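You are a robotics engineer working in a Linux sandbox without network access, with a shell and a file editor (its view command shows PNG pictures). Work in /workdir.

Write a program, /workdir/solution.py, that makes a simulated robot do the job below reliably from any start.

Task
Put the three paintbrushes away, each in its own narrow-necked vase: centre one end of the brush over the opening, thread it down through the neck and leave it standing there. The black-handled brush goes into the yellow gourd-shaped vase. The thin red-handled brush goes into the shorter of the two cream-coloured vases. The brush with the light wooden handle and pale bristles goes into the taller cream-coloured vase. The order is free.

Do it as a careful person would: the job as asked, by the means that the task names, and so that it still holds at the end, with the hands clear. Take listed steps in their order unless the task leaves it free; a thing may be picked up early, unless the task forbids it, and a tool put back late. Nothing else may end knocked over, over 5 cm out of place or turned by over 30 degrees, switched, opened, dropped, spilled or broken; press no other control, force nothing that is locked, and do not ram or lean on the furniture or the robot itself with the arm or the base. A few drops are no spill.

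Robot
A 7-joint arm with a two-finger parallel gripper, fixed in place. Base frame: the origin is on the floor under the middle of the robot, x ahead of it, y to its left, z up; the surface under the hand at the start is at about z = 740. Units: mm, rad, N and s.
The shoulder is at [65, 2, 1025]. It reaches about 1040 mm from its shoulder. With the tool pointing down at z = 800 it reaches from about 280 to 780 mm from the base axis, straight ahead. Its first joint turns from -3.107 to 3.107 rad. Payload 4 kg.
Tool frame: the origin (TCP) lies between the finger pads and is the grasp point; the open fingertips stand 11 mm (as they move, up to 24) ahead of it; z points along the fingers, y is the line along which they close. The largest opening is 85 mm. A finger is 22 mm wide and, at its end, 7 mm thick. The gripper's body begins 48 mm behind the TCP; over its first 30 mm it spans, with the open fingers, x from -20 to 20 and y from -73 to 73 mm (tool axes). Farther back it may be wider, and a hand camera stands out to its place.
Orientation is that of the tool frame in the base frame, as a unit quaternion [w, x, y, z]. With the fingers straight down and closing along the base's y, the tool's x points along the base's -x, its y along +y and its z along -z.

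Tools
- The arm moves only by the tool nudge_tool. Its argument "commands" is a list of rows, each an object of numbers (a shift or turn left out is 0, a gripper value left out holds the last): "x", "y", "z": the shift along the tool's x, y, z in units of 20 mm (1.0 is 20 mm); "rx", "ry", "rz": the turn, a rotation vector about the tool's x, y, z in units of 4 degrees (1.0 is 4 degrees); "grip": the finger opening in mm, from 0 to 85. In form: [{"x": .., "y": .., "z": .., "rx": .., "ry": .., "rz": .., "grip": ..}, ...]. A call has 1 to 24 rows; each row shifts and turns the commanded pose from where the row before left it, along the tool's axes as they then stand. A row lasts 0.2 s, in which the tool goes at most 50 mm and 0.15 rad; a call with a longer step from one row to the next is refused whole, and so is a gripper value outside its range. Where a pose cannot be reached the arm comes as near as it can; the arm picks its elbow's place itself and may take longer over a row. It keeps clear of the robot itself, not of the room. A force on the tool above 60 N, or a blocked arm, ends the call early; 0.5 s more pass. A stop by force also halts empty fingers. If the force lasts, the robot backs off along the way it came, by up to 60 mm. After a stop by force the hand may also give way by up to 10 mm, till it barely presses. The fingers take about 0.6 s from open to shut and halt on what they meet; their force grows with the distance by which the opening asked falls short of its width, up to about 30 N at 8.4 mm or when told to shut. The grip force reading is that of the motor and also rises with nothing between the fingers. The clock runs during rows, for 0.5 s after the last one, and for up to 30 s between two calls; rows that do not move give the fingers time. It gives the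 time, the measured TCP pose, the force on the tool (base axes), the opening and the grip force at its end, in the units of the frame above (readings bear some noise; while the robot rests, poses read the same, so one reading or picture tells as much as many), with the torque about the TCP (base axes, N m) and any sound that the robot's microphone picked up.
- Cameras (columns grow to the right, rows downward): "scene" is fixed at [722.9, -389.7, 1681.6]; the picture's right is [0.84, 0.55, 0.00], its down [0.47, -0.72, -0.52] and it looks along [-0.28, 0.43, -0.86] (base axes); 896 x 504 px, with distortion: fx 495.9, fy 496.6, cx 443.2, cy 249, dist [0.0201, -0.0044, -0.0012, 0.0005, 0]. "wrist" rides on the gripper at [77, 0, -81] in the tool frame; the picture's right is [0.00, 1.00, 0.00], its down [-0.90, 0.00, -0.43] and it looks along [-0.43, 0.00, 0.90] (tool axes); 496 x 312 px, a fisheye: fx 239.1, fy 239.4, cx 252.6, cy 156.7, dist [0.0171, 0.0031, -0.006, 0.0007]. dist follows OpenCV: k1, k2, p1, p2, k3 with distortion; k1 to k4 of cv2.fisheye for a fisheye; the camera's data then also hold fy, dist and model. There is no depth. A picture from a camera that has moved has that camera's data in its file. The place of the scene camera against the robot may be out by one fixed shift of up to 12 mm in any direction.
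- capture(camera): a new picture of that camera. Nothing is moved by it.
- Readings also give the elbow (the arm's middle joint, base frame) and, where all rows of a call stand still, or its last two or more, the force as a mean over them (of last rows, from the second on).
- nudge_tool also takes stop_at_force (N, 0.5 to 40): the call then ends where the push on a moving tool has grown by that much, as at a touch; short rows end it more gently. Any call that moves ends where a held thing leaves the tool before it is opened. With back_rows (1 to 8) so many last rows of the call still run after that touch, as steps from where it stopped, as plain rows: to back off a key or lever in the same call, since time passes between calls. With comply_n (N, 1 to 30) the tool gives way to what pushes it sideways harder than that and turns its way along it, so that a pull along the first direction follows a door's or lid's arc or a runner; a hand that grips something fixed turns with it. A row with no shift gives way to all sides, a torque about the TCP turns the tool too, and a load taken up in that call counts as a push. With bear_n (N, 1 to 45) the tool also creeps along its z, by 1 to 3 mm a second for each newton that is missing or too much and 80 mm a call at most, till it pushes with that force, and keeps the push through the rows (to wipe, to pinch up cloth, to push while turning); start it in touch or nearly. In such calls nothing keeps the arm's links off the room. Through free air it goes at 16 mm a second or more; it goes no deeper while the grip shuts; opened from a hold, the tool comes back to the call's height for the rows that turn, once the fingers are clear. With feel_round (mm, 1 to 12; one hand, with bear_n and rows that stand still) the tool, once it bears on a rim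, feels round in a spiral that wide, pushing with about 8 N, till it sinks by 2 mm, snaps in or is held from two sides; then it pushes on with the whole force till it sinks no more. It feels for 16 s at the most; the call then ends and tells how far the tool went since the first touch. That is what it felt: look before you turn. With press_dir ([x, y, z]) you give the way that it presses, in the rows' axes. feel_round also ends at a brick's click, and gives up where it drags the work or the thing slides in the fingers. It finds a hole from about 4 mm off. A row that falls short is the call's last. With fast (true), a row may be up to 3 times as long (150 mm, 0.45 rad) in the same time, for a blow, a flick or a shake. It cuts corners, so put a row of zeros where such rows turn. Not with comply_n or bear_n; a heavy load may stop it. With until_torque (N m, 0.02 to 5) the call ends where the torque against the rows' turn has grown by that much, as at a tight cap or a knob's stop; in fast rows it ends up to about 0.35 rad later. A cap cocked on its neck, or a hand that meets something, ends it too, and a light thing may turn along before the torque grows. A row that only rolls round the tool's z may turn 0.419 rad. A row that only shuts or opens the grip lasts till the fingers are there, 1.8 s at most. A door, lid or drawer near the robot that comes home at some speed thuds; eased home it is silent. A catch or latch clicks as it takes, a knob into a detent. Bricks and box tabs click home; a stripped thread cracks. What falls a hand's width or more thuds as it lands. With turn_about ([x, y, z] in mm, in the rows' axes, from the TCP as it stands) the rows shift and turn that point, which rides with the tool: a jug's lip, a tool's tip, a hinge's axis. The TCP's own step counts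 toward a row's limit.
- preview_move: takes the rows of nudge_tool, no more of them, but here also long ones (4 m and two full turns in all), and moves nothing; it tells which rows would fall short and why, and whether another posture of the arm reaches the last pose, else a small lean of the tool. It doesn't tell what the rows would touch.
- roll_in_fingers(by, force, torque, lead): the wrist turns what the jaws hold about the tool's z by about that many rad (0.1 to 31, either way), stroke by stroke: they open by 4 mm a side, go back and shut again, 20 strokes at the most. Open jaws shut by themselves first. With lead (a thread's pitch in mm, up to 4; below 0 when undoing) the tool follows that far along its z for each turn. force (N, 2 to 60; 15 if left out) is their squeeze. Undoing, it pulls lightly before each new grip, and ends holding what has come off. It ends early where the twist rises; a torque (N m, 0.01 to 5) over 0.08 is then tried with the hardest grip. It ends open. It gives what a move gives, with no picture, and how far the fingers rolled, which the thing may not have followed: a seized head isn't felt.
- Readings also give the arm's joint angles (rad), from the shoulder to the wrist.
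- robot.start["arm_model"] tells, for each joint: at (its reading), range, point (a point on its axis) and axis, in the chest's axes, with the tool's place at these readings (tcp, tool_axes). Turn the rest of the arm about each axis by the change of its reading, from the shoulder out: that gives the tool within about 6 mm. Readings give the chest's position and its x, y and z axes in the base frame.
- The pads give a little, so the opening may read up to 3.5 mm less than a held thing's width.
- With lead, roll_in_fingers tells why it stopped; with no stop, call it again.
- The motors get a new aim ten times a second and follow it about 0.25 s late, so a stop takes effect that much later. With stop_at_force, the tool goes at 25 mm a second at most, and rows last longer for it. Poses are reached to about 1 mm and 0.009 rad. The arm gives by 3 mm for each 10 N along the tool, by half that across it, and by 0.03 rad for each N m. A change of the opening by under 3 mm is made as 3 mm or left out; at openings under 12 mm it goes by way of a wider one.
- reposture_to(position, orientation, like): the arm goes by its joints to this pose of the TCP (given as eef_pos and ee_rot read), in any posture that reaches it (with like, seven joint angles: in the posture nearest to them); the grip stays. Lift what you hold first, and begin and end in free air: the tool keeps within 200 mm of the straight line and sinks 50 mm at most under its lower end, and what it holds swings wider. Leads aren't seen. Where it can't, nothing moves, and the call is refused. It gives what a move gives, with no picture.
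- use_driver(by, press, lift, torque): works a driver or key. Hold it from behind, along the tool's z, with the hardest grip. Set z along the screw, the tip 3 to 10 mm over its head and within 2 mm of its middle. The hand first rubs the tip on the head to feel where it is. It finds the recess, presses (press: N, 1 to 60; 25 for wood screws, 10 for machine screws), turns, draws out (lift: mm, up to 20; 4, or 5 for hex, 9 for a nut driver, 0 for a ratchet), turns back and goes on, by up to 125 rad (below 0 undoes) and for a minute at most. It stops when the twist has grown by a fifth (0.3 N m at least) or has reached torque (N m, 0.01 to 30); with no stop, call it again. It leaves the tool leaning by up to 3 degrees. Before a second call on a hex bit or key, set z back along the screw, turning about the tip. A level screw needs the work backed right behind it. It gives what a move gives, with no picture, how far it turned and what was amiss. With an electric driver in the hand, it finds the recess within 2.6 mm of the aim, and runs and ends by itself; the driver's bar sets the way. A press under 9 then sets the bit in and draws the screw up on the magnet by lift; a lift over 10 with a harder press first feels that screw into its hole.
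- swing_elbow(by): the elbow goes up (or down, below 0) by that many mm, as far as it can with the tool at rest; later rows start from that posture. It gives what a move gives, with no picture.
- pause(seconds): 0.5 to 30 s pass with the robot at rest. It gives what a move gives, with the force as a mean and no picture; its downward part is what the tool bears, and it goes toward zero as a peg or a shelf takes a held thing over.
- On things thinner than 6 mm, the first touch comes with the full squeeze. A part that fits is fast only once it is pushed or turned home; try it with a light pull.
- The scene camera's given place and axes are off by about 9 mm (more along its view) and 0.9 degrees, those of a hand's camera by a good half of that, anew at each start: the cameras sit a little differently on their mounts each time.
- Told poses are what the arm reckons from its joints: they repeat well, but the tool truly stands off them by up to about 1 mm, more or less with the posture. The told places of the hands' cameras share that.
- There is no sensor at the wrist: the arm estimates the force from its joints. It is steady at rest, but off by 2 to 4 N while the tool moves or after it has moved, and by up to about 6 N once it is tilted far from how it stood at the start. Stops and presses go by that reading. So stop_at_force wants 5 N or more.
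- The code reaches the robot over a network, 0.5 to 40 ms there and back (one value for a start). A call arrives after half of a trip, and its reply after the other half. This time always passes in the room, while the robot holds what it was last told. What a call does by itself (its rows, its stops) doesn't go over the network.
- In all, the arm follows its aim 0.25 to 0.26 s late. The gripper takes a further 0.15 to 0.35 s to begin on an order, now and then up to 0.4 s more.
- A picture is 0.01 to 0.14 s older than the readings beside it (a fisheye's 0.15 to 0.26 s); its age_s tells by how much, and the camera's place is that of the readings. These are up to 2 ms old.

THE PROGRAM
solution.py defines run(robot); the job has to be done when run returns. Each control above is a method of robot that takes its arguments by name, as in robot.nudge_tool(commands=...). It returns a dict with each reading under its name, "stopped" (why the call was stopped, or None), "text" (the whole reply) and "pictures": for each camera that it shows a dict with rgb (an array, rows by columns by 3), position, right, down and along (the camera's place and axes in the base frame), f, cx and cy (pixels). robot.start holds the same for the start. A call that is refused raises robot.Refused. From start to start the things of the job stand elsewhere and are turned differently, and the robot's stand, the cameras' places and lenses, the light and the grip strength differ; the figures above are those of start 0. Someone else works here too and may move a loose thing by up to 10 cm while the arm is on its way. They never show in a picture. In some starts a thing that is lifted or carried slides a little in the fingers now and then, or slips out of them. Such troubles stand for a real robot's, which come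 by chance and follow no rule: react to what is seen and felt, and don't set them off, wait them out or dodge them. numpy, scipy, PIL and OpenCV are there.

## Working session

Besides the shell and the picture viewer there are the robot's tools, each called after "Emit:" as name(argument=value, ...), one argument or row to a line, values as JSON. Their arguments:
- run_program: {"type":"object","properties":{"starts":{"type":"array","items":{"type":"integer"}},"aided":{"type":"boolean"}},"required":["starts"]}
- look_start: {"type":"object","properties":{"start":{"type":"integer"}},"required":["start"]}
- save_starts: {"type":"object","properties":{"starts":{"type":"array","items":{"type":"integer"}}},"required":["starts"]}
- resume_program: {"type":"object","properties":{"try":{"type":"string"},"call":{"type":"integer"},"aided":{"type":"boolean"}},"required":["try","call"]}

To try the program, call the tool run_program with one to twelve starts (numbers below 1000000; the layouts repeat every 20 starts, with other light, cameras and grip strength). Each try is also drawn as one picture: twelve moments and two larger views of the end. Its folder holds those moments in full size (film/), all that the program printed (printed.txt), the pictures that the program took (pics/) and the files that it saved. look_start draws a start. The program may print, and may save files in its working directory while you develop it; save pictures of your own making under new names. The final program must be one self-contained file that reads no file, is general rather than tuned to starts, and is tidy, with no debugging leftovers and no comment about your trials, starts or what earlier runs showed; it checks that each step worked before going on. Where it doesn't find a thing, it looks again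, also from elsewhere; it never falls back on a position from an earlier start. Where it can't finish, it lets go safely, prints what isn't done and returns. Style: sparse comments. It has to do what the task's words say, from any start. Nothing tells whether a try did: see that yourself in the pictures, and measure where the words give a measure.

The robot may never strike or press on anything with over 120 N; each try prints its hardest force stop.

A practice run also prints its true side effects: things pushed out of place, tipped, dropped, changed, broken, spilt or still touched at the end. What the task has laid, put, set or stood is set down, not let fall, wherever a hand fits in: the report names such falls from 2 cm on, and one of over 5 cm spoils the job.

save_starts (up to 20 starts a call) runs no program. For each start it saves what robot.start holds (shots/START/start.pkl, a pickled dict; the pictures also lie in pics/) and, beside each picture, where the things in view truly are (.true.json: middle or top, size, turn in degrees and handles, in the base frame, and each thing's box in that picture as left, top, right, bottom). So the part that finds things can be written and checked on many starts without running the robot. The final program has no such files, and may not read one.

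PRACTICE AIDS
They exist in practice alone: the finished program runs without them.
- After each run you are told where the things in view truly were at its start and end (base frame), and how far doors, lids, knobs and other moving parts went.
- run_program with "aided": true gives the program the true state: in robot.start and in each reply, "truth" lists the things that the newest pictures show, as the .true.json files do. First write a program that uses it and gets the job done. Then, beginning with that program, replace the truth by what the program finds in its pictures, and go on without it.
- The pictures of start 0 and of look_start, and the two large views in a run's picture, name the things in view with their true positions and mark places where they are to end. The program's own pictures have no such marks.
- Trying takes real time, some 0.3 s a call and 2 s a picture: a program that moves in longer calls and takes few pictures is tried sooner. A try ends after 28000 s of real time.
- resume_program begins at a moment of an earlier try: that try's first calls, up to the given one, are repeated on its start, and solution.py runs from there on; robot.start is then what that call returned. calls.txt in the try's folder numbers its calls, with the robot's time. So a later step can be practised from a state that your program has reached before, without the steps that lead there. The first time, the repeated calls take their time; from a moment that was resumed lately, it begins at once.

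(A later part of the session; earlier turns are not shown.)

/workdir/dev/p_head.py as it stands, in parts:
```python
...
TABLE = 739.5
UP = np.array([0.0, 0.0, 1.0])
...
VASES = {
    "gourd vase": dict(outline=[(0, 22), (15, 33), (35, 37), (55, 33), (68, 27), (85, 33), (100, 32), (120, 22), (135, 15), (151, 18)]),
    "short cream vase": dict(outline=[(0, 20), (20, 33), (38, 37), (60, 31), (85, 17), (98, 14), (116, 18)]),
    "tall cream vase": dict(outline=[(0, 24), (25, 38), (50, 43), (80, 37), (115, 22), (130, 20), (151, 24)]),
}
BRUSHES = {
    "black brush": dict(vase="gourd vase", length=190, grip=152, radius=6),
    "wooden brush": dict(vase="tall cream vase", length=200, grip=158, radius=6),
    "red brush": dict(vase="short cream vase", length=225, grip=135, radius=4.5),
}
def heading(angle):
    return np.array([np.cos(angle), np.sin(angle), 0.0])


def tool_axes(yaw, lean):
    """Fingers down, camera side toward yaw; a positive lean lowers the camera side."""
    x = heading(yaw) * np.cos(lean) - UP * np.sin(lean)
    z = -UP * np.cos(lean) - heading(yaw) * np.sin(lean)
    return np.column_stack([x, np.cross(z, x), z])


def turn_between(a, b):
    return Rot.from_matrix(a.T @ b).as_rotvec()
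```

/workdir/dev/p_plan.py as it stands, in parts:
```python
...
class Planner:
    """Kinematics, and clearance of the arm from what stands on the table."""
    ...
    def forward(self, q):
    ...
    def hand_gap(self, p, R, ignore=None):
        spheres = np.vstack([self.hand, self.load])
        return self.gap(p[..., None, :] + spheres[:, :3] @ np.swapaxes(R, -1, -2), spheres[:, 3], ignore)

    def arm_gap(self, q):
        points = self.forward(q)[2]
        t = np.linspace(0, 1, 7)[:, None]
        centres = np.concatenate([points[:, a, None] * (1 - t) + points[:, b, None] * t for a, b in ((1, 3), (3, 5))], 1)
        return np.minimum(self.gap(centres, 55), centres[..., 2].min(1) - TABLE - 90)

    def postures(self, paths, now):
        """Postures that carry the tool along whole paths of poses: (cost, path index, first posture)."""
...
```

```bash
cd /workdir/dev; cat >> p_plan.py <<'EOF'
    def route(self, start, goal):
        """Joint-space waypoints that keep the hand and its load clear, or None."""
        ends = self.forward([start, goal])
        need = min(20, self.hand_gap(ends[0], ends[1]).min() - 2)
        floor = min(TABLE + 110, self.lowest(ends[0], ends[1]).min() - 10)

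        def clear(a, b):
            q = np.linspace(a, b, int(np.abs(b - a).max() / 0.04) + 2)
            p, R = self.forward(q)[:2]
            return (self.lowest(p, R).min() > floor and np.hypot(*(p[:, :2] - self.points[0, :2]).T).min() > 130
                    and self.hand_gap(p, R).min() > need and self.arm_gap(q).min() > 5)

        if clear(start, goal):
            return [goal]
        for spread in (0.2, 0.4, 0.8):
            share = self.rng.uniform(0.2, 0.8, (80, 1))
            vias = start + share * (goal - start) + self.rng.normal(0, spread, (80, 7))
            vias = np.clip(vias, self.limits[:, 0] + 0.15, self.limits[:, 1] - 0.15)
            for via in sorted(vias, key=lambda v: np.linalg.norm(v - start) + np.linalg.norm(goal - v)):
                if clear(start, via) and clear(via, goal):
                    return [via, goal]
        return None

    def lowest(self, p, R):
        spheres = np.vstack([self.hand, self.load])
        return p[..., 2] + (R[..., 2, :] @ spheres[:, :3].T - spheres[:, 3]).min(-1)

    def legs(self, a, b):
        """Cut a joint move into pieces in which the tool goes nearly straight."""
        p = self.forward(np.linspace(a, b, 15))[0]
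        bow = np.linalg.norm(p - np.linspace(p[0], p[-1], 15), axis=1).max()
        if bow < 130 and p[:, 2].min() > min(p[0, 2], p[-1, 2]) - 30:
            return [b]
        return self.legs(a, (a + b) / 2) + self.legs((a + b) / 2, b)

EOF
cat > p_arm.py <<'EOF'

class Arm:
    """Moves of the real arm, each checked against the readings."""

    def __init__(self, robot):
        self.robot = robot
        self.plan = Planner(robot.start)
        self.note(robot.start)

    def note(self, reply):
        w, x, y, z = reply["ee_rot"]
        self.p, self.R = np.array(reply["eef_pos"], float), Rot.from_quat([x, y, z, w]).as_matrix()
        self.q, self.width = np.array(reply["joint angles"], float), reply["gripper_width"]
        self.reply = reply
        return not reply["stopped"]

    def rest(self, seconds=0.5):
        self.note(self.robot.pause(seconds=seconds))

    def grip(self, width):
        self.note(self.robot.nudge_tool(commands=[dict(grip=float(width))]))

    def line(self, p, R=None, step=25.0, **options):
        """Go straight to a pose, by at most step mm a row."""
        turn = np.zeros(3) if R is None else turn_between(self.R, R)
        count = int(max(np.linalg.norm(p - self.p) / step, np.linalg.norm(turn) / 0.1)) + 1
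        rows = []
        for i in range(count):
            shift = (p - self.p) @ self.R @ Rot.from_rotvec(turn * i / count).as_matrix() / count / 20
            rows.append(dict(zip(("x", "y", "z", "rx", "ry", "rz"), map(float, [*shift, *np.degrees(turn) / count / 4]))))
        for i in range(0, count, 24):
            if not self.note(self.robot.nudge_tool(commands=rows[i:i + 24], **options)):
                return False
        return np.linalg.norm(p - self.p) < 6

    def travel(self, q):
        route = self.plan.route(self.q, q)
        if route is None:
            return False
        for waypoint in route:
            for leg in self.plan.legs(self.q, waypoint):
                p, R = self.plan.forward(leg)[:2]
                x, y, z, w = Rot.from_matrix(R[0]).as_quat().tolist()
                try:
                    reply = self.robot.reposture_to(position=p[0].tolist(), orientation=[w, x, y, z], like=leg.tolist())
                except self.robot.Refused as e:
                    print("refused", e)
                    return False
                if not self.note(reply):
                    return False
        return True

    def enter(self, paths):
        """Travel to the start of the handiest of these paths; gives its index, or None."""
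        if paths:
            for _, index, q in self.plan.postures(paths, self.q)[:8]:
                if self.travel(q):
                    return index
        return None

EOF
cat > e3.py <<'EOF'
import pickle
NAMES={"black engobe brush":"black brush","slip brush":"wooden brush","art brush":"red brush","gourd vase":"gourd vase","bone-dry bud vase":"short cream vase","oatmeal glazed vase":"tall cream vase"}
np.set_printoptions(precision=1,suppress=True,linewidth=200)
CAMERA=np.array([77,0,-81.])
def dense(o):
    o=np.array(o,float); h=np.linspace(0,o[-1,0],16); return np.column_stack([h,np.interp(h,o[:,0],o[:,1])])
def look_pose(target, height, yaw, lean, off):
    R=tool_axes(yaw,lean)
    ray=R@[-np.sin(off),0,np.cos(off)]
    cam=target+ray*height/ray[2]
    return cam-R@CAMERA,R
def run(robot):
    a=Arm(robot); pl=a.plan; T={}; log=[]
    def upd(r):
        for t in r["truth"]:
            if t["name"] in NAMES:
                n=NAMES[t["name"]]
                if n in T and (np.abs(np.array(t["centre"])-T[n]["centre"]).max()>1) and n!=cur[0]: print("MOVED",n,T[n]["centre"],t["centre"],a.reply["time_s"],a.p)
                T[n]=t
                if n in VASES:
                    o=pl.obstacles[n][1] if n in pl.obstacles else dense(VASES[n]['outline'])
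                    pl.obstacles[n]=(np.array(t["centre"][:2]),o)
    cur=[None]
    def snap(tag,cam="wrist"):
        a.rest(); r=robot.capture(camera=cam); upd(r)
        log.append(dict(tag=tag,cam=cam,pic=r["pictures"][cam],p=a.p,R=a.R,width=a.width,truth=dict(T),time=a.reply["time_s"]))
    def inhand(b,tag):
        upd(a.reply); t=T[b]
        print(f"  {tag} t={a.reply['time_s']} w={a.width} f={a.reply['finger_force']} F={a.reply['contact_force']} centre_tool={(np.array(t['centre'])-a.p)@a.R} yaw={t['yaw']} tilt={t['tilt']} z={t['foot_top_z']} stop={a.reply['stopped']}")
    upd(robot.start); snap("start","scene")
    for y,yaw in ((-80,2.2),(170,2.2),(420,2.6),(420,.3),(170,-.3),(-80,-.9)):
        paths=[[look_pose(np.array([530,y,TABLE]),420,yaw+d,-.1,.25)] for d in (0,)]
        print("survey",a.enter(paths),a.q,a.reply["time_s"]); snap("survey")
    for b,B in BRUSHES.items():
        cur[0]=None
        c=np.array(T[b]['centre']); yaw=np.radians(T[b]['yaw'])
        paths=[[look_pose(np.array([*c[:2],TABLE]),h,yaw+d,-.2,.3)] for d in (0,.4,-.4,.8,-.8,1.5,-1.5) for h in (260,)]
        paths=[p for p in paths if pl.hand_gap(*p[0])>10] or [[look_pose(np.array([*c[:2],TABLE]),330,yaw+d,-.2,.3)] for d in range(6)]
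        print(b,"look",a.enter(paths)); snap("brush "+b)
        c=np.array(T[b]['centre']); yaw=np.radians(T[b]['yaw'])
        for lean in np.radians([22,17]):
            R=tool_axes(yaw,lean); g=c+heading(yaw)*(B['grip']-B['length']/2); g[2]=TABLE
            p=g-R@[5,0,21]; p[2]=TABLE+1.0+11*np.sin(lean)+24*np.cos(lean)
            path=[(p+UP*h,R) for h in (150,100,50,0)]
            ok=min(pl.hand_gap(*x) for x in path)>8 and a.enter([path]) is not None
            if ok: break
        if not ok: print("skip"); continue
        snap("hover "+b)
        a.grip(36); a.line(p+UP*15,R); print(" err",a.p-p-UP*15); a.rest(); print(" settled",a.p-p-UP*15,np.degrees(turn_between(a.R,R)))
        snap("low "+b)
        a.line(p+UP*3,R,step=4); a.rest(); print(" err",a.p-p-UP*3,a.reply["contact_force"])
        a.line(p-UP*6,step=.8,stop_at_force=6); print(" touch",a.p-p,a.reply["stopped"],a.reply["contact_force"]); a.rest(); print(" touch",a.p-p,a.reply["contact_force"])
        a.line(a.p+UP*1.5); a.rest(); print(" back",a.p-p,a.reply["contact_force"])
        cur[0]=b
        inhand(b,"open"); a.grip(0); inhand(b,"shut"); snap("shut "+b); print(a.p-p)
        a.line(a.p+UP*20,step=8); inhand(b,"lift")
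        a.line(p+UP*150,R); inhand(b,"lift"); snap("lifted "+b)
        d=np.array([-np.cos(lean),0,np.sin(lean)]); gp=(g+UP*5-p)@R
        pl.load=np.array([[*(gp+d*s),9] for s in np.linspace(B['grip']-B['length'],B['grip'],14)])
        V=B['vase']; H=VASES[V]['outline'][-1][0]
        def ins(az):
            v=np.array([*T[V]['centre'][:2],TABLE+H]); R=tool_axes(az,lean-np.pi/2)
            return [look_pose(v,270,az,-.55,.35)]+[(v+UP*h-R@gp,R) for h in (B['grip']+35,B['grip']*.66,B['grip']*.33,18)]
        azs=[az for az in np.radians(np.arange(0,360,15)) if pl.hand_gap(*ins(az)[0])>10 and min(pl.hand_gap(*x,V) for x in ins(az))>15]
        i=a.enter([ins(az) for az in azs]); print(" az",i,len(azs),a.q); inhand(b,"look"); snap("vase "+b)
        if i is None: break
        path=ins(azs[i]); p,R=path[1]
        a.line(p,R); inhand(b,"over"); snap("over "+b); snap("over "+b,"scene"); print(" err",a.p-p,np.degrees(turn_between(a.R,R)),a.q)
        path=ins(azs[i]); p,R=path[1]
        a.line(p-UP*25,R); snap("near "+b); print(" err",a.p-p+UP*25,np.degrees(turn_between(a.R,R)))
        a.line(p-UP*65,R,step=5,stop_at_force=8); inhand(b,"in"); snap("in "+b)
        a.line(path[-1][0],R,step=5,stop_at_force=8); inhand(b,"down"); snap("down "+b); snap("down "+b,"scene"); print(" err",a.p-path[-1][0],a.q)
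        a.grip(a.width+8); inhand(b,"open"); a.grip(50); inhand(b,"open")
        pl.load=np.zeros((0,4))
        a.line(a.p-R[:,2]*50+UP*20,step=10); inhand(b,"back"); snap("back "+b)
        a.line(a.p+UP*130); a.grip(85); snap("after "+b)
        top=B['length']+10
        pl.obstacles[V]=(pl.obstacles[V][0],np.vstack([pl.obstacles[V][1],[[h,20+(h-H)*.25] for h in np.arange(H+10,top+5,10)]]))
        print(" end",T[b],T[V])
    snap("end","scene")
    pickle.dump(log,open("log.pkl","wb"))
EOF
cat p_head.py p_plan.py p_arm.py e3.py > ../solution.py
```

```text
(no output)
```

Emit:
run_program(
  starts=[2],
  aided=true,
)

```text
start 2: the program ran to its end; ended at 220 s after 179 calls; force stops 0; side effects: none; picture: runs/004_start2/film.png
truly, at the start (base frame, mm): black engobe brush middle [473.0, 279.0, 746.0], turned -168.0 degrees; gourd vase middle [566.0, 181.0, 815.0], turned -46.0 degrees; slatted pine stand middle [2027.0, -865.0, 617.0], turned -90.0 degrees; art brush middle [341.0, -98.0, 744.0], turned -86.0 degrees; bone-dry bud vase middle [642.0, -209.0, 797.0], turned 121.0 degrees; slip brush middle [496.0, 449.0, 746.0], turned -128.0 degrees; oatmeal glazed vase middle [518.0, 66.0, 815.0], turned 172.0 degrees
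truly, at the end (base frame, mm): black engobe brush middle [568.0, 177.0, 840.0], turned -51.0 degrees; gourd vase middle [566.0, 181.0, 815.0], turned -46.0 degrees; slatted pine stand middle [2027.0, -865.0, 617.0], turned -90.0 degrees; art brush middle [645.0, -198.0, 858.0], turned 71.0 degrees; bone-dry bud vase middle [642.0, -209.0, 797.0], turned 121.0 degrees; oatmeal glazed vase middle [518.0, 66.0, 815.0], turned 172.0 degrees; slip jar middle [879.0, -17.0, 806.0], turned -92.0 degrees
': [200.0, 18.0, 12.0], 'yaw': -34.0, 'tilt': 82, 'foot_top_z': [746.0, 945.0]} {'name': 'oatmeal glazed vase', 'centre': [518.0, 66.0, 815.0], 'size': [86.0, 84.0, 151.0], 'yaw': 172.0, 'tilt': 0, 'foot_top_z': [739.0, 890.0]}
red brush look 2
 err [-0.5  0.1 -0.5]
 settled [-0.1 -0.   0.1] [-0.  -0.2  0.1]
 err [0.1 0.2 0. ] [2.6, -1.6, 0.8]
 touch [ 0.   0.1 -1.9] stopped in row 11: the force on the tool changed by as much as was asked; the commanded pose now lies on the row's line, as far along as the tool got [2.9, -1.3, 1.8]
 touch [ 0.   0.1 -1.9] [2.7, -1.4, 1.6]
 back [-0.1  0.2 -0.3] [3.2, -1.1, 0.7]
  open t=182.3 w=35.6 f=0.0 F=[3.2, -1.1, 0.7] centre_tool=[-15.3  -0.1  30.5] yaw=-86.0 tilt=0 z=[739.0, 749.0] stop=None
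  shut t=183.4 w=9.2 f=29.3 F=[3.2, -1.1, 0.8] centre_tool=[-15.3  -0.1  30.5] yaw=-86.0 tilt=1 z=[739.0, 749.0] stop=None
[-0.1  0.2 -0.3]
  lift t=185.6 w=9.2 f=29.3 F=[1.8, -2.6, 1.6] centre_tool=[-15.4   0.6  30.2] yaw=-86.0 tilt=1 z=[759.0, 769.0] stop=None
  lift t=187.4 w=9.2 f=28.1 F=[2.8, -2.0, -0.5] centre_tool=[-15.4   0.2  29.6] yaw=-86.0 tilt=2 z=[890.0, 901.0] stop=None
 az 9 13 [-0.   0.7 -0.2  1.1  0.7  1.5 -1.8]
  look t=193.3 w=9.2 f=28.4 F=[3.0, -1.0, 0.0] centre_tool=[-14.6   0.3  29.6] yaw=-89.0 tilt=54 z=[889.0, 1076.0] stop=None
  over t=196.2 w=9.2 f=28.9 F=[4.9, 2.1, -1.0] centre_tool=[-15.3   0.2  29.4] yaw=-55.0 tilt=90 z=[890.0, 1115.0] stop=None
 err [0.  0.2 0.3] [-0.1  0.3 -0.1] [ 0.2  0.9  0.   1.2  1.1  1.5 -2.1]
 err [-0.3 -0.7 -0.4] [-0.1 -0.1 -0.1]
  in t=202.3 w=9.2 f=29.0 F=[4.1, 1.3, 1.2] centre_tool=[-15.2   0.5  29.7] yaw=-1.0 tilt=90 z=[826.0, 1051.0] stop=None
  down t=207.5 w=9.2 f=28.9 F=[2.5, 0.3, 8.1] centre_tool=[-15.1   0.3  29.8] yaw=8.0 tilt=90 z=[746.0, 971.0] stop=None
 err [ 0.1 -0.2  7.1] [ 0.2  1.1  0.   1.3  1.2  1.4 -2.4]
  open t=211.4 w=17.3 f=0.0 F=[2.8, -0.1, -2.0] centre_tool=[-20.   -2.7  20. ] yaw=71.0 tilt=97 z=[745.0, 970.0] stop=None
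  open t=212.5 w=50.0 f=0.0 F=[2.8, 0.0, -2.0] centre_tool=[-20.   -2.7  20. ] yaw=71.0 tilt=97 z=[745.0, 970.0] stop=None
  back t=214.4 w=50.0 f=0.0 F=[2.9, -1.0, -2.6] centre_tool=[-33.2  -3.3  75.6] yaw=71.0 tilt=97 z=[745.0, 970.0] stop=None
 end {'name': 'art brush', 'centre': [645.0, -198.0, 858.0], 'size': [225.0, 9.0, 10.0], 'yaw': 71.0, 'tilt': 97, 'foot_top_z': [745.0, 970.0]} {'name': 'bone-dry bud vase', 'centre': [642.0, -209.0, 797.0], 'size': [74.0, 72.0, 116.0], 'yaw': 121.0, 'tilt': 0, 'foot_top_z': [739.0, 855.0]}
```

```bash
cd /workdir; cut -c1-220 runs/004_start2/printed.txt | head -60
```

```text
survey 0 [-0.2  0.5  0.   1.2 -0.1  1.6  2.4] 5.2
survey 0 [ 0.2  0.5 -0.1  1.1 -0.1  1.6  1.9] 8.4
survey None [ 0.2  0.5 -0.1  1.1 -0.1  1.6  1.9] 9.4
survey 0 [ 0.8  0.8  0.   0.7  0.   1.6 -0.4] 17.9
survey 0 [ 0.5  0.4  0.2  1.3  0.   1.4 -0.6] 21.3
survey 0 [ 0.   0.3  0.2  1.4 -0.   1.4 -0.7] 24.3
black brush look 5
 err [0.3 0.1 0.4]
 settled [ 0.2 -0.1  0.2] [-0.2  0.  -0.4]
 err [-0.7  0.   0.4] [1.4, -0.6, 0.5]
 touch [ 0.1 -0.1 -1.9] stopped in row 12: the force on the tool changed by as much as was asked; the commanded pose now lies on the row's line, as far along as the tool got [0.1, -0.5, 0.2]
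 touch [ 0.3  0.  -1.9] [0.4, -0.2, -0.2]
 back [ 0.5  0.  -0.9] [0.6, -0.2, -1.0]
  open t=54.0 w=36.4 f=0.1 F=[0.6, -0.2, -1.0] centre_tool=[-47.9   0.   40.9] yaw=-168.0 tilt=2 z=[737.0, 755.0] stop=None
  shut t=55.3 w=12.1 f=28.9 F=[0.5, -0.3, -1.1] centre_tool=[-47.7   0.1  41.3] yaw=-168.0 tilt=2 z=[737.0, 755.0] stop=None
[ 0.6 -0.1 -0.5]
  lift t=57.4 w=12.1 f=28.5 F=[2.0, -1.2, -2.4] centre_tool=[-47.6  -0.2  41.3] yaw=-168.0 tilt=2 z=[757.0, 775.0] stop=None
  lift t=59.1 w=12.1 f=29.2 F=[1.5, -1.7, -2.6] centre_tool=[-47.5  -0.   41.4] yaw=-168.0 tilt=2 z=[888.0, 906.0] stop=None
 az 16 20 [ 0.8  0.6 -0.1  1.1 -2.6 -1.6  1.2]
  look t=68.2 w=12.1 f=28.8 F=[3.4, -0.9, -1.1] centre_tool=[-48.    0.4  41.5] yaw=-60.0 tilt=52 z=[913.0, 1070.0] stop=None
  over t=71.1 w=12.1 f=29.2 F=[2.6, 0.1, -0.8] centre_tool=[-47.5  -0.6  41.5] yaw=-53.0 tilt=88 z=[926.0, 1116.0] stop=None
 err [0.6 0.3 0.1] [-0.1  0.2  0.2] [ 1.   0.7  0.1  1.3 -2.1 -1.7  1. ]
 err [-0.3 -0.1 -0.6] [-0.1  0.2  0.1]
  in t=77.2 w=12.1 f=28.8 F=[2.6, 1.7, -1.2] centre_tool=[-47.4  -0.2  42. ] yaw=-67.0 tilt=88 z=[861.0, 1051.0] stop=None
  down t=82.9 w=12.1 f=28.5 F=[3.7, 1.8, -1.4] centre_tool=[-47.3  -0.4  41.2] yaw=-55.0 tilt=88 z=[756.0, 947.0] stop=None
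 err [-0.2  0.1 -0.2] [ 1.   1.   0.1  1.4 -2.2 -1.5  0.7]
  open t=86.4 w=20.0 f=0.0 F=[3.3, 2.0, -0.9] centre_tool=[-56.8  -0.6  51.5] yaw=-51.0 tilt=85 z=[745.0, 935.0] stop=None
  open t=87.5 w=50.0 f=0.0 F=[3.1, 1.9, -1.0] centre_tool=[-56.8  -0.6  51.5] yaw=-51.0 tilt=85 z=[745.0, 935.0] stop=None
  back t=89.4 w=50.0 f=0.1 F=[2.0, -1.0, -1.4] centre_tool=[-75.6  -1.3 109.4] yaw=-51.0 tilt=85 z=[745.0, 935.0] stop=None
 end {'name': 'black engobe brush', 'centre': [568.0, 177.0, 840.0], 'size': [190.0, 12.0, 12.0], 'yaw': -51.0, 'tilt': 85, 'foot_top_z': [745.0, 935.0]} {'name': 'gourd vase', 'centre': [566.0, 181.0, 815.0], 'size': [7
wooden brush look 5
 err [-0.5  0.3 -0.5]
 settled [-0.5  0.3 -0.2] [ 0.1  0.2 -0. ]
 err [ 1.3  0.2 -0.1] [2.0, -2.1, -0.7]
 touch [-0.2  0.1 -1.9] stopped in row 11: the force on the tool changed by as much as was asked; the commanded pose now lies on the row's line, as far along as the tool got [2.3, -1.9, 0.6]
 touch [ 0.1  0.1 -1.8] [2.5, -1.9, 0.5]
 back [ 0.1  0.1 -1. ] [1.7, -2.0, -0.4]
  open t=116.4 w=36.0 f=0.0 F=[1.7, -2.0, -0.4] centre_tool=[-49.4   0.   41.2] yaw=-128.0 tilt=2 z=[737.0, 755.0] stop=None
  shut t=117.5 w=18.0 f=29.3 F=[1.5, -2.3, -0.2] centre_tool=[-49.1  -0.5  41.4] yaw=-128.0 tilt=2 z=[737.0, 755.0] stop=None
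[-0.1  0.4 -0.6]
  lift t=119.7 w=18.0 f=29.3 F=[4.1, -1.6, -0.3] centre_tool=[-49.2  -0.4  41.3] yaw=-128.0 tilt=2 z=[757.0, 775.0] stop=None
  lift t=121.4 w=18.0 f=29.0 F=[3.1, -1.7, -2.0] centre_tool=[-49.1   0.   41.8] yaw=-128.0 tilt=2 z=[888.0, 906.0] stop=None
 az 13 16 [ 0.6  0.2 -0.1  1.8 -2.5 -1.2  1.4]
  look t=128.5 w=18.0 f=28.6 F=[2.4, -1.1, -1.5] centre_tool=[-49.1   0.6  41.9] yaw=-45.0 tilt=52 z=[908.0, 1072.0] stop=None
  over t=131.5 w=18.0 f=29.0 F=[2.4, 0.7, -0.6] centre_tool=[-49.2   0.8  41.8] yaw=-48.0 tilt=88 z=[926.0, 1127.0] stop=None
 err [ 0.4 -0.3  0.1] [-0.1  0.1 -0.2] [ 0.8  0.4 -0.1  2.  -1.9 -1.4  0.8]
 err [-0.4 -0.5 -0.3] [ 0.1 -0.1  0.1]
  in t=137.6 w=18.0 f=28.5 F=[2.3, 1.2, -1.4] centre_tool=[-48.9  -0.1  42.1] yaw=-38.0 tilt=88 z=[861.0, 1061.0] stop=None
  down t=143.7 w=18.0 f=28.5 F=[3.0, -0.3, 0.5] centre_tool=[-48.5   0.2  42. ] yaw=-36.0 tilt=88 z=[751.0, 952.0] stop=None
 err [0.3 0.2 1.3] [ 0.8  0.8 -0.   2.1 -1.7 -1.3  0.3]
  open t=147.1 w=25.9 f=0.1 F=[3.0, -0.3, 0.6] centre_tool=[-51.9  -1.9  53.3] yaw=-34.0 tilt=82 z=[746.0, 945.0] stop=None
  open t=148.2 w=50.0 f=0.0 F=[2.9, -0.3, 0.7] centre_tool=[-51.9  -1.9  53.3] yaw=-34.0 tilt=82 z=[746.0, 945.0] stop=None
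  back t=150.2 w=50.0 f=0.0 F=[2.4, -0.9, -1.9] centre_tool=[-70.8  -1.4 110.9] yaw=-34.0 tilt=82 z=[746.0, 945.0] stop=None
 end {'name': 'slip brush', 'centre': [525.0, 62.0, 845.0], 'size': [200.0, 18.0, 12.0], 'yaw': -34.0, 'tilt': 82, 'foot_top_z': [746.0, 945.0]} {'name': 'oatmeal glazed vase', 'centre': [518.0, 66.0, 815.0], 'size': [86
red brush look 2
 err [-0.5  0.1 -0.5]
 settled [-0.1 -0.   0.1] [-0.  -0.2  0.1]
 err [0.1 0.2 0. ] [2.6, -1.6, 0.8]
 touch [ 0.   0.1 -1.9] stopped in row 11: the force on the tool changed by as much as was asked; the commanded pose now lies on the row's line, as far along as the tool got [2.9, -1.3, 1.8]
 touch [ 0.   0.1 -1.9] [2.7, -1.4, 1.6]
```

View /workdir/runs/004_start2/film.png

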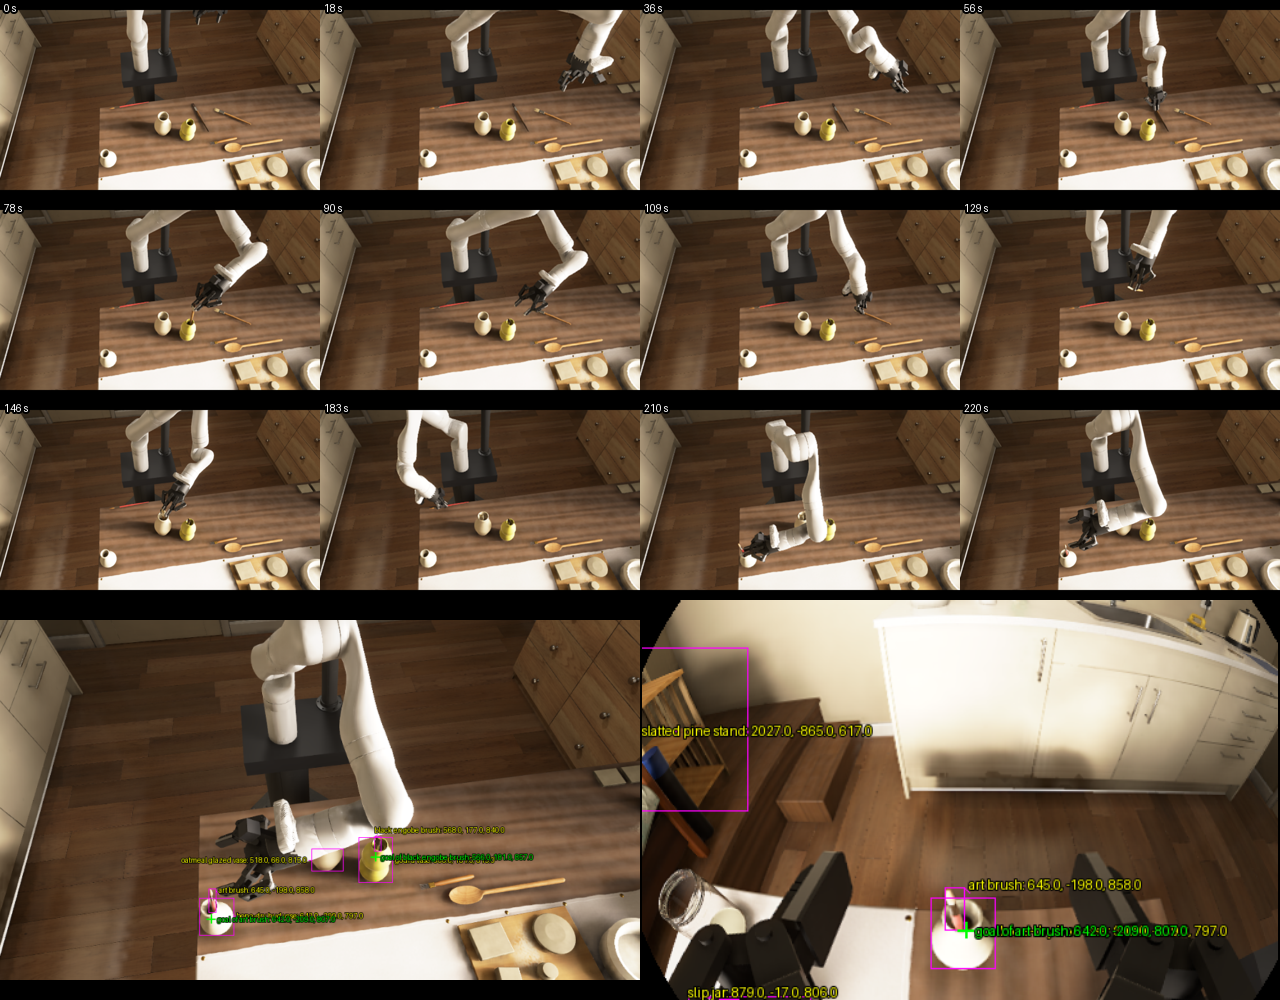

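```bash
cd /workdir/dev; cat > show.py <<'EOF'
import pickle,cv2,numpy as np,sys
def grid(ims,cols):
    h=max(i.shape[0] for i in ims); w=max(i.shape[1] for i in ims)
    ims=[cv2.copyMakeBorder(i,0,h-i.shape[0],0,w-i.shape[1],cv2.BORDER_CONSTANT) for i in ims]
    while len(ims)%cols: ims.append(np.zeros_like(ims[0]))
    return np.vstack([np.hstack(ims[i:i+cols]) for i in range(0,len(ims),cols)])
def label(im,t):
    im=np.ascontiguousarray(im); cv2.putText(im,t,(3,14),0,.45,(0,255,0),1); return im
EOF
python3 -c "
from show import *
L=pickle.load(open('../runs/004_start2/log.pkl','rb'))
W=[l for l in L if l['cam']=='wrist']
ims=[label(l['pic']['rgb'][...,::-1].copy(),l['tag']) for l in W if l['tag'].split()[0] in ('brush','hover','lifted','vase')]
cv2.imwrite('../m0.png',grid([ims[j*4+i] for i in range(4) for j in range(3)],3))
ims=[label(cv2.resize(l['pic']['rgb'][150:,192:312,::-1],None,fx=2.4,fy=2.4,interpolation=cv2.INTER_CUBIC),l['tag']) for l in W if l['tag'].split()[0] in ('shut','lifted','vase','over','near','in')]
cv2.imwrite('../m1.png',grid(ims,6))
"
```

```text
(no output)
```

View /workdir/m0.png

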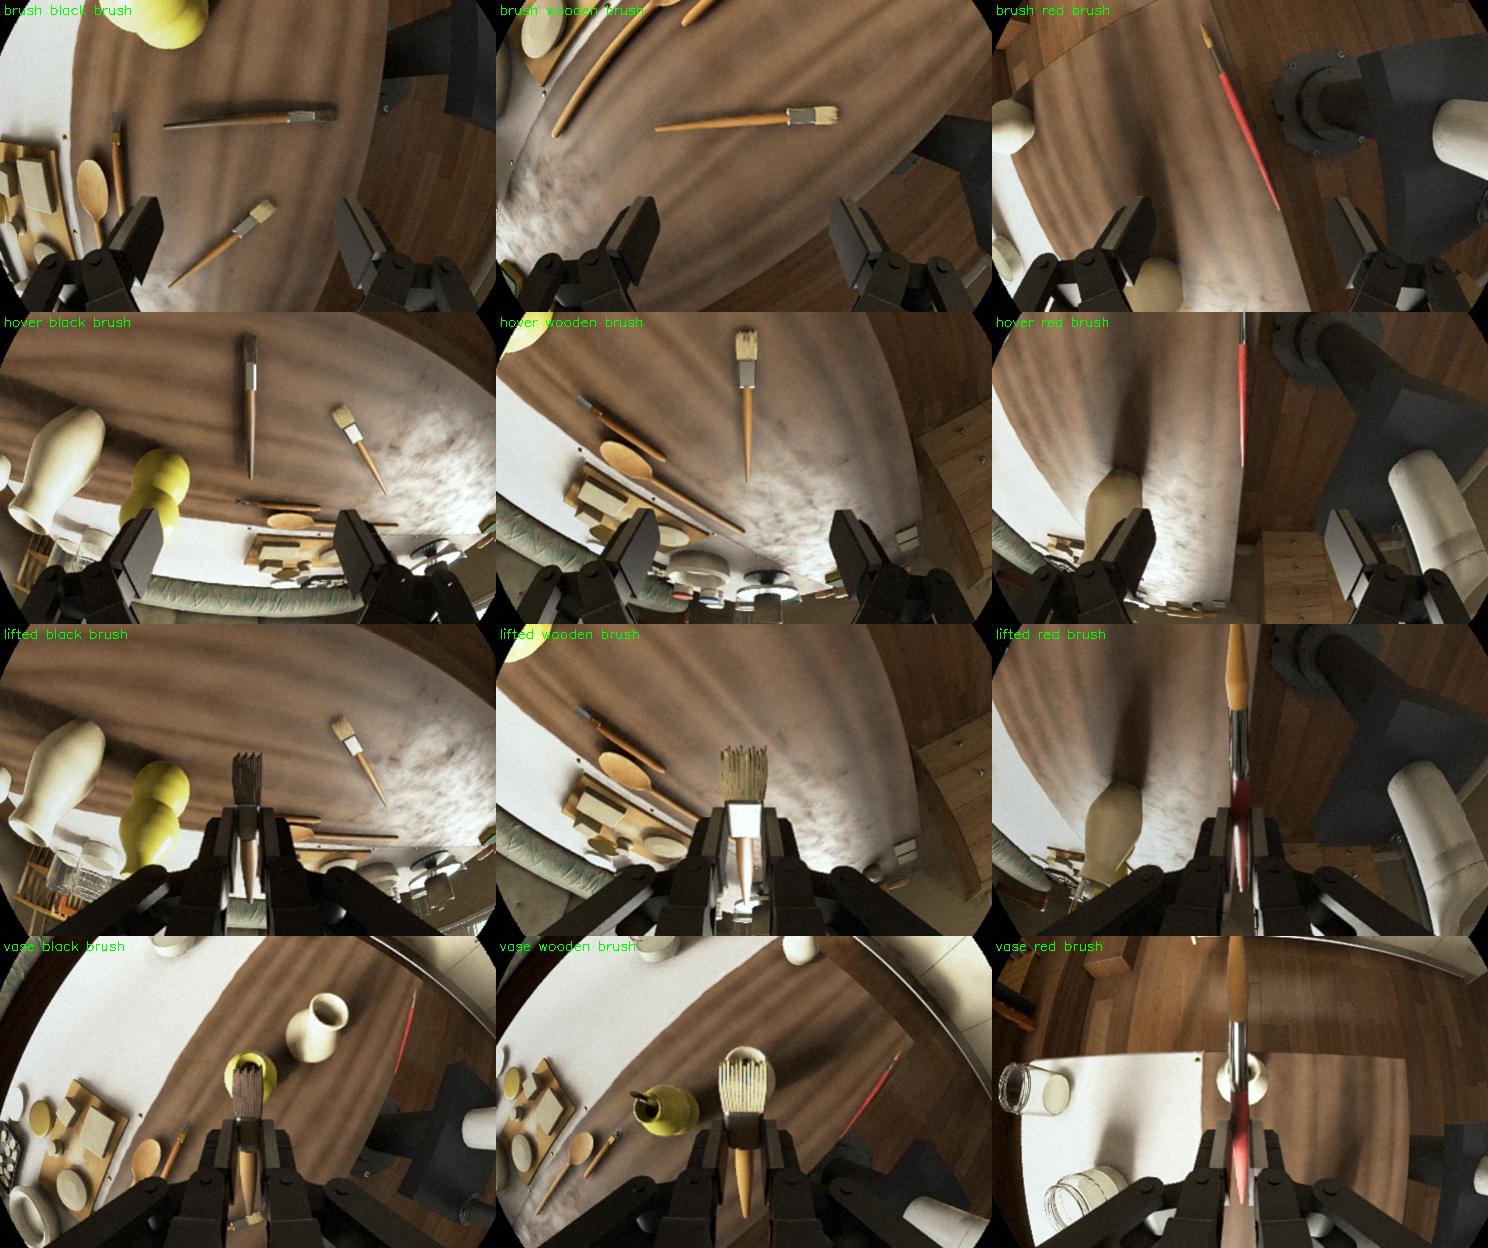

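View /workdir/m1.png

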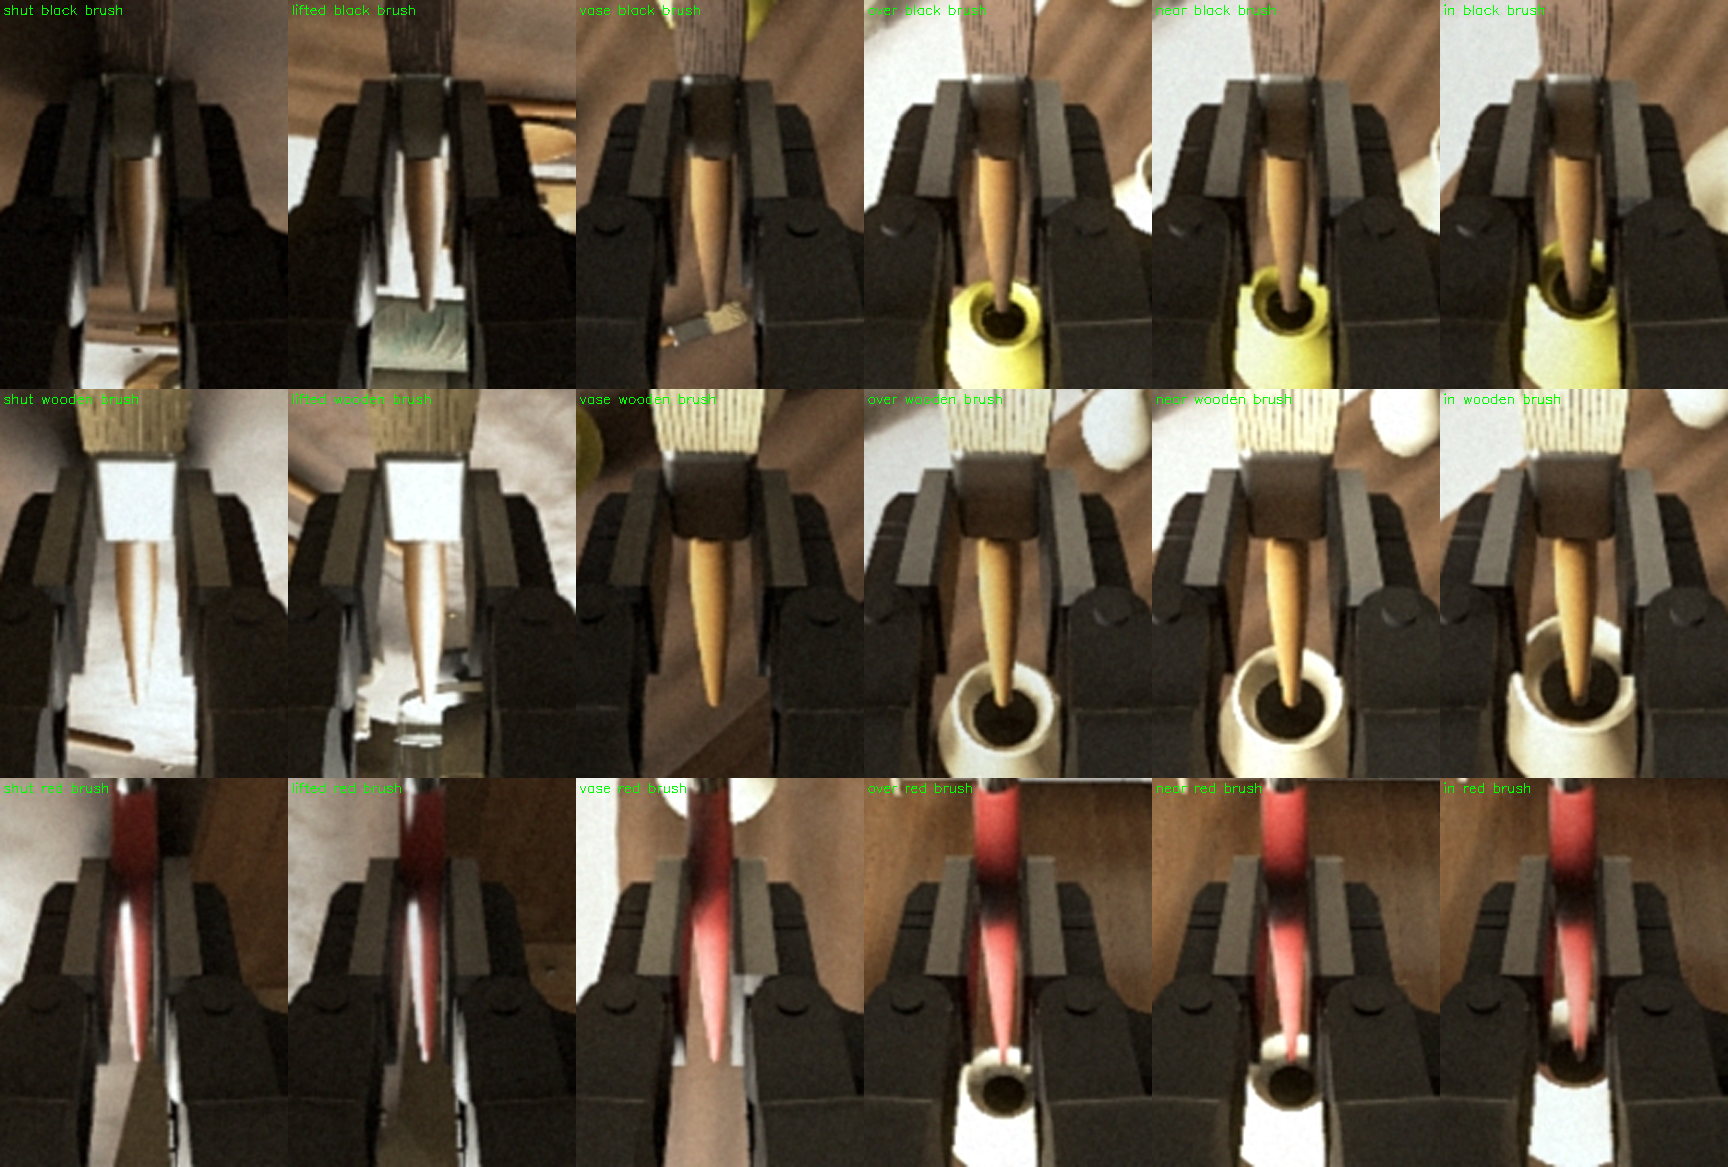

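```bash
cd /workdir/dev; cat > e4.py <<'EOF'
import pickle
NAMES={"black engobe brush":"black brush","slip brush":"wooden brush","art brush":"red brush","gourd vase":"gourd vase","bone-dry bud vase":"short cream vase","oatmeal glazed vase":"tall cream vase"}
np.set_printoptions(precision=1,suppress=True,linewidth=200)
CAMERA=np.array([77,0,-81.])
_f=open("notes.txt","w")
def print(*a): _f.write(" ".join(map(str,a))+"\n"); _f.flush()
def dense(o):
    o=np.array(o,float); h=np.linspace(0,o[-1,0],16); return np.column_stack([h,np.interp(h,o[:,0],o[:,1])])
def look_pose(target, height, yaw, lean, off, side=0):
    R=tool_axes(yaw,lean)
    ray=R@[-np.sin(off),side,np.cos(off)]
    cam=target+ray*height/ray[2]
    return cam-R@CAMERA,R
def run(robot):
    a=Arm(robot); pl=a.plan; T={}; log=[]
    cur=[None,None]
    def upd(r):
        for t in r["truth"]:
            if t["name"] in NAMES:
                n=NAMES[t["name"]]
                if n in T and (np.abs(np.array(t["centre"])-T[n]["centre"]).max()>1) and n!=cur[0]: print("MOVED",n,T[n]["centre"],T[n]["yaw"],t["centre"],t["yaw"],a.reply["time_s"],a.p)
                T[n]=t
                if n in VASES:
                    o=pl.obstacles[n][1] if n in pl.obstacles else dense(VASES[n]['outline'])
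                    pl.obstacles[n]=(np.array(t["centre"][:2]),o)
                if n==cur[0] and a.width<20:
                    c=(np.array(t['centre'])-a.p)@a.R
                    if cur[1] is not None and np.abs(c-cur[1]).max()>1.6: print("SLID",n,cur[1],c,"t",a.reply["time_s"],"w",a.width,"tool z",a.R[:,2]*10,a.p)
                    cur[1]=c
    note=a.note
    def note2(r):
        ok=note(r); upd(r)
        if r["stopped"] and "as much as was asked" not in r["stopped"]: print("STOP",r["text"].replace("\n"," | ")[:600])
        return ok
    a.note=note2
    def snap(tag,cam="wrist"):
        a.rest(); r=robot.capture(camera=cam); upd(r)
        log.append(dict(tag=tag,cam=cam,pic=r["pictures"][cam],p=a.p,R=a.R,width=a.width,truth=dict(T),time=a.reply["time_s"]))
    def inhand(b,tag):
        t=T[b]
        print(f"  {tag} t={a.reply['time_s']} w={a.width} f={a.reply['finger_force']} F={a.reply['contact_force']} centre_tool={(np.array(t['centre'])-a.p)@a.R} yaw={t['yaw']} tilt={t['tilt']} z={t['foot_top_z']} stop={str(a.reply['stopped'])[:20]}")
    upd(robot.start); snap("start","scene")
    for y,yaw in ((-80,2.2),(170,2.2),(420,2.6),(420,.3),(170,-.3),(-80,-.9)):
        paths=[[look_pose(np.array([500,y,TABLE]),410,yaw+d,-.1,.25)] for d in (0,.2,-.2)]
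        print("survey",a.enter(paths),a.q,a.reply["time_s"]); snap("survey")
    for b,B in BRUSHES.items():
        cur[:]=None,None
        c=np.array(T[b]['centre']); yaw=np.radians(T[b]['yaw'])
        paths=[[look_pose(np.array([*c[:2],TABLE]),h,yaw+d,-.2,.3)] for d in np.arange(12)*np.pi/6 for h in (260,)]
        paths=[p for p in paths if pl.hand_gap(*p[0])>10] or [[look_pose(np.array([*c[:2],TABLE]),330,yaw+d,-.2,.3)] for d in range(6)]
        print(b,"look",a.enter(paths)); snap("brush "+b)
        c=np.array(T[b]['centre']); yaw=np.radians(T[b]['yaw'])
        for lean in np.radians([22,17]):
            R=tool_axes(yaw,lean); g=c+heading(yaw)*(B['grip']-B['length']/2); g[2]=TABLE
            p=g-R@[5,0,21]; p[2]=TABLE+11*np.sin(lean)+24*np.cos(lean)
            path=[(p+UP*h,R) for h in (130,80,40,0)]
            ok=min(pl.hand_gap(*x) for x in path)>8 and a.enter([path]) is not None
            if ok: break
        if not ok: print("skip"); continue
        snap("hover "+b)
        a.grip(36); a.line(p+UP*45,R); snap("low "+b)
        if np.abs(np.array(T[b]['centre'])-c).max()>3: print("moved, skip"); a.line(p+UP*150,R); a.grip(85); continue
        a.line(p+UP*4,R,step=12)
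        a.line(p-UP*6,step=.8,stop_at_force=6); print(" touch",a.p-p,a.reply["contact_force"])
        a.line(a.p+UP*1.5); print(" back",a.p-p,a.reply["contact_force"])
        cur[0]=b; p0,R0=a.p,a.R
        a.grip(0); inhand(b,"shut")
        a.line(a.p+UP*20,step=8); a.line(p+UP*150,R); inhand(b,"lift"); snap("lifted "+b)
        if a.width<5: a.grip(85); snap("lost "+b); snap("lost "+b,"scene"); inhand(b,"lost"); continue
        d=np.array([-np.cos(lean),0,np.sin(lean)]); gp=(g+UP*6-p0)@R0
        pl.load=np.array([[*(gp+d*s),9] for s in np.linspace(B['grip']-B['length'],B['grip'],14)])
        V=B['vase']; H=VASES[V]['outline'][-1][0]
        def ins(az):
            v=np.array([*T[V]['centre'][:2],TABLE+H]); R=tool_axes(az,lean-np.pi/2)
            return [look_pose(v,260,az,-.55,.3,.33*np.sign(np.sin(az-np.arctan2(v[1],v[0]))+1e-6))]+[(v+UP*h-R@gp,R) for h in (B['grip']+35,B['grip']*.66,B['grip']*.33,B['grip']+8-H if b=="red brush" else 19)]
        azs=[az for az in np.radians(np.arange(0,360,15)) if pl.hand_gap(*ins(az)[0])>10 and min(pl.hand_gap(*x,V) for x in ins(az))>15]
        i=a.enter([ins(az) for az in azs]); print(" az",i,len(azs),a.q); inhand(b,"look"); snap("vase "+b)
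        if i is None or a.width<5: pl.load=np.zeros((0,4)); a.grip(85); snap("lost "+b); snap("lost "+b,"scene"); inhand(b,"lost"); continue
        p,R=ins(azs[i])[1]
        a.line(p-heading(azs[i])*-22,R); snap("belly "+b)
        p,R=ins(azs[i])[1]
        a.line(p,R); inhand(b,"over"); snap("over "+b); snap("over "+b,"scene")
        path=ins(azs[i]); p,R=path[1]
        a.line(p-UP*25,R); snap("near "+b)
        if a.line(p-UP*65,R,step=5,stop_at_force=8): 
            inhand(b,"in"); snap("in "+b)
            a.line(path[-1][0],R,step=5,stop_at_force=8)
        inhand(b,"down"); print(" err",a.p-path[-1][0],a.q); snap("down "+b)
        cur[1]=None
        a.grip(max(21,a.width+8)); inhand(b,"open"); a.grip(60)
        pl.load=np.zeros((0,4))
        a.line(a.p-R[:,2]*50+UP*20,step=10); inhand(b,"back")
        a.line(a.p+UP*130); a.grip(85); snap("after "+b)
        top=B['length']+10
        pl.obstacles[V]=(pl.obstacles[V][0],np.vstack([pl.obstacles[V][1],[[h,20+(h-H)*.25] for h in np.arange(H+10,top+5,10)]]))
        print(" end",T[b]["centre"],T[V]["centre"])
    snap("end","scene")
    pickle.dump(log,open("log.pkl","wb"))
EOF
cat p_head.py p_plan.py p_arm.py e4.py > ../solution.py
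```

```text
(no output)
```

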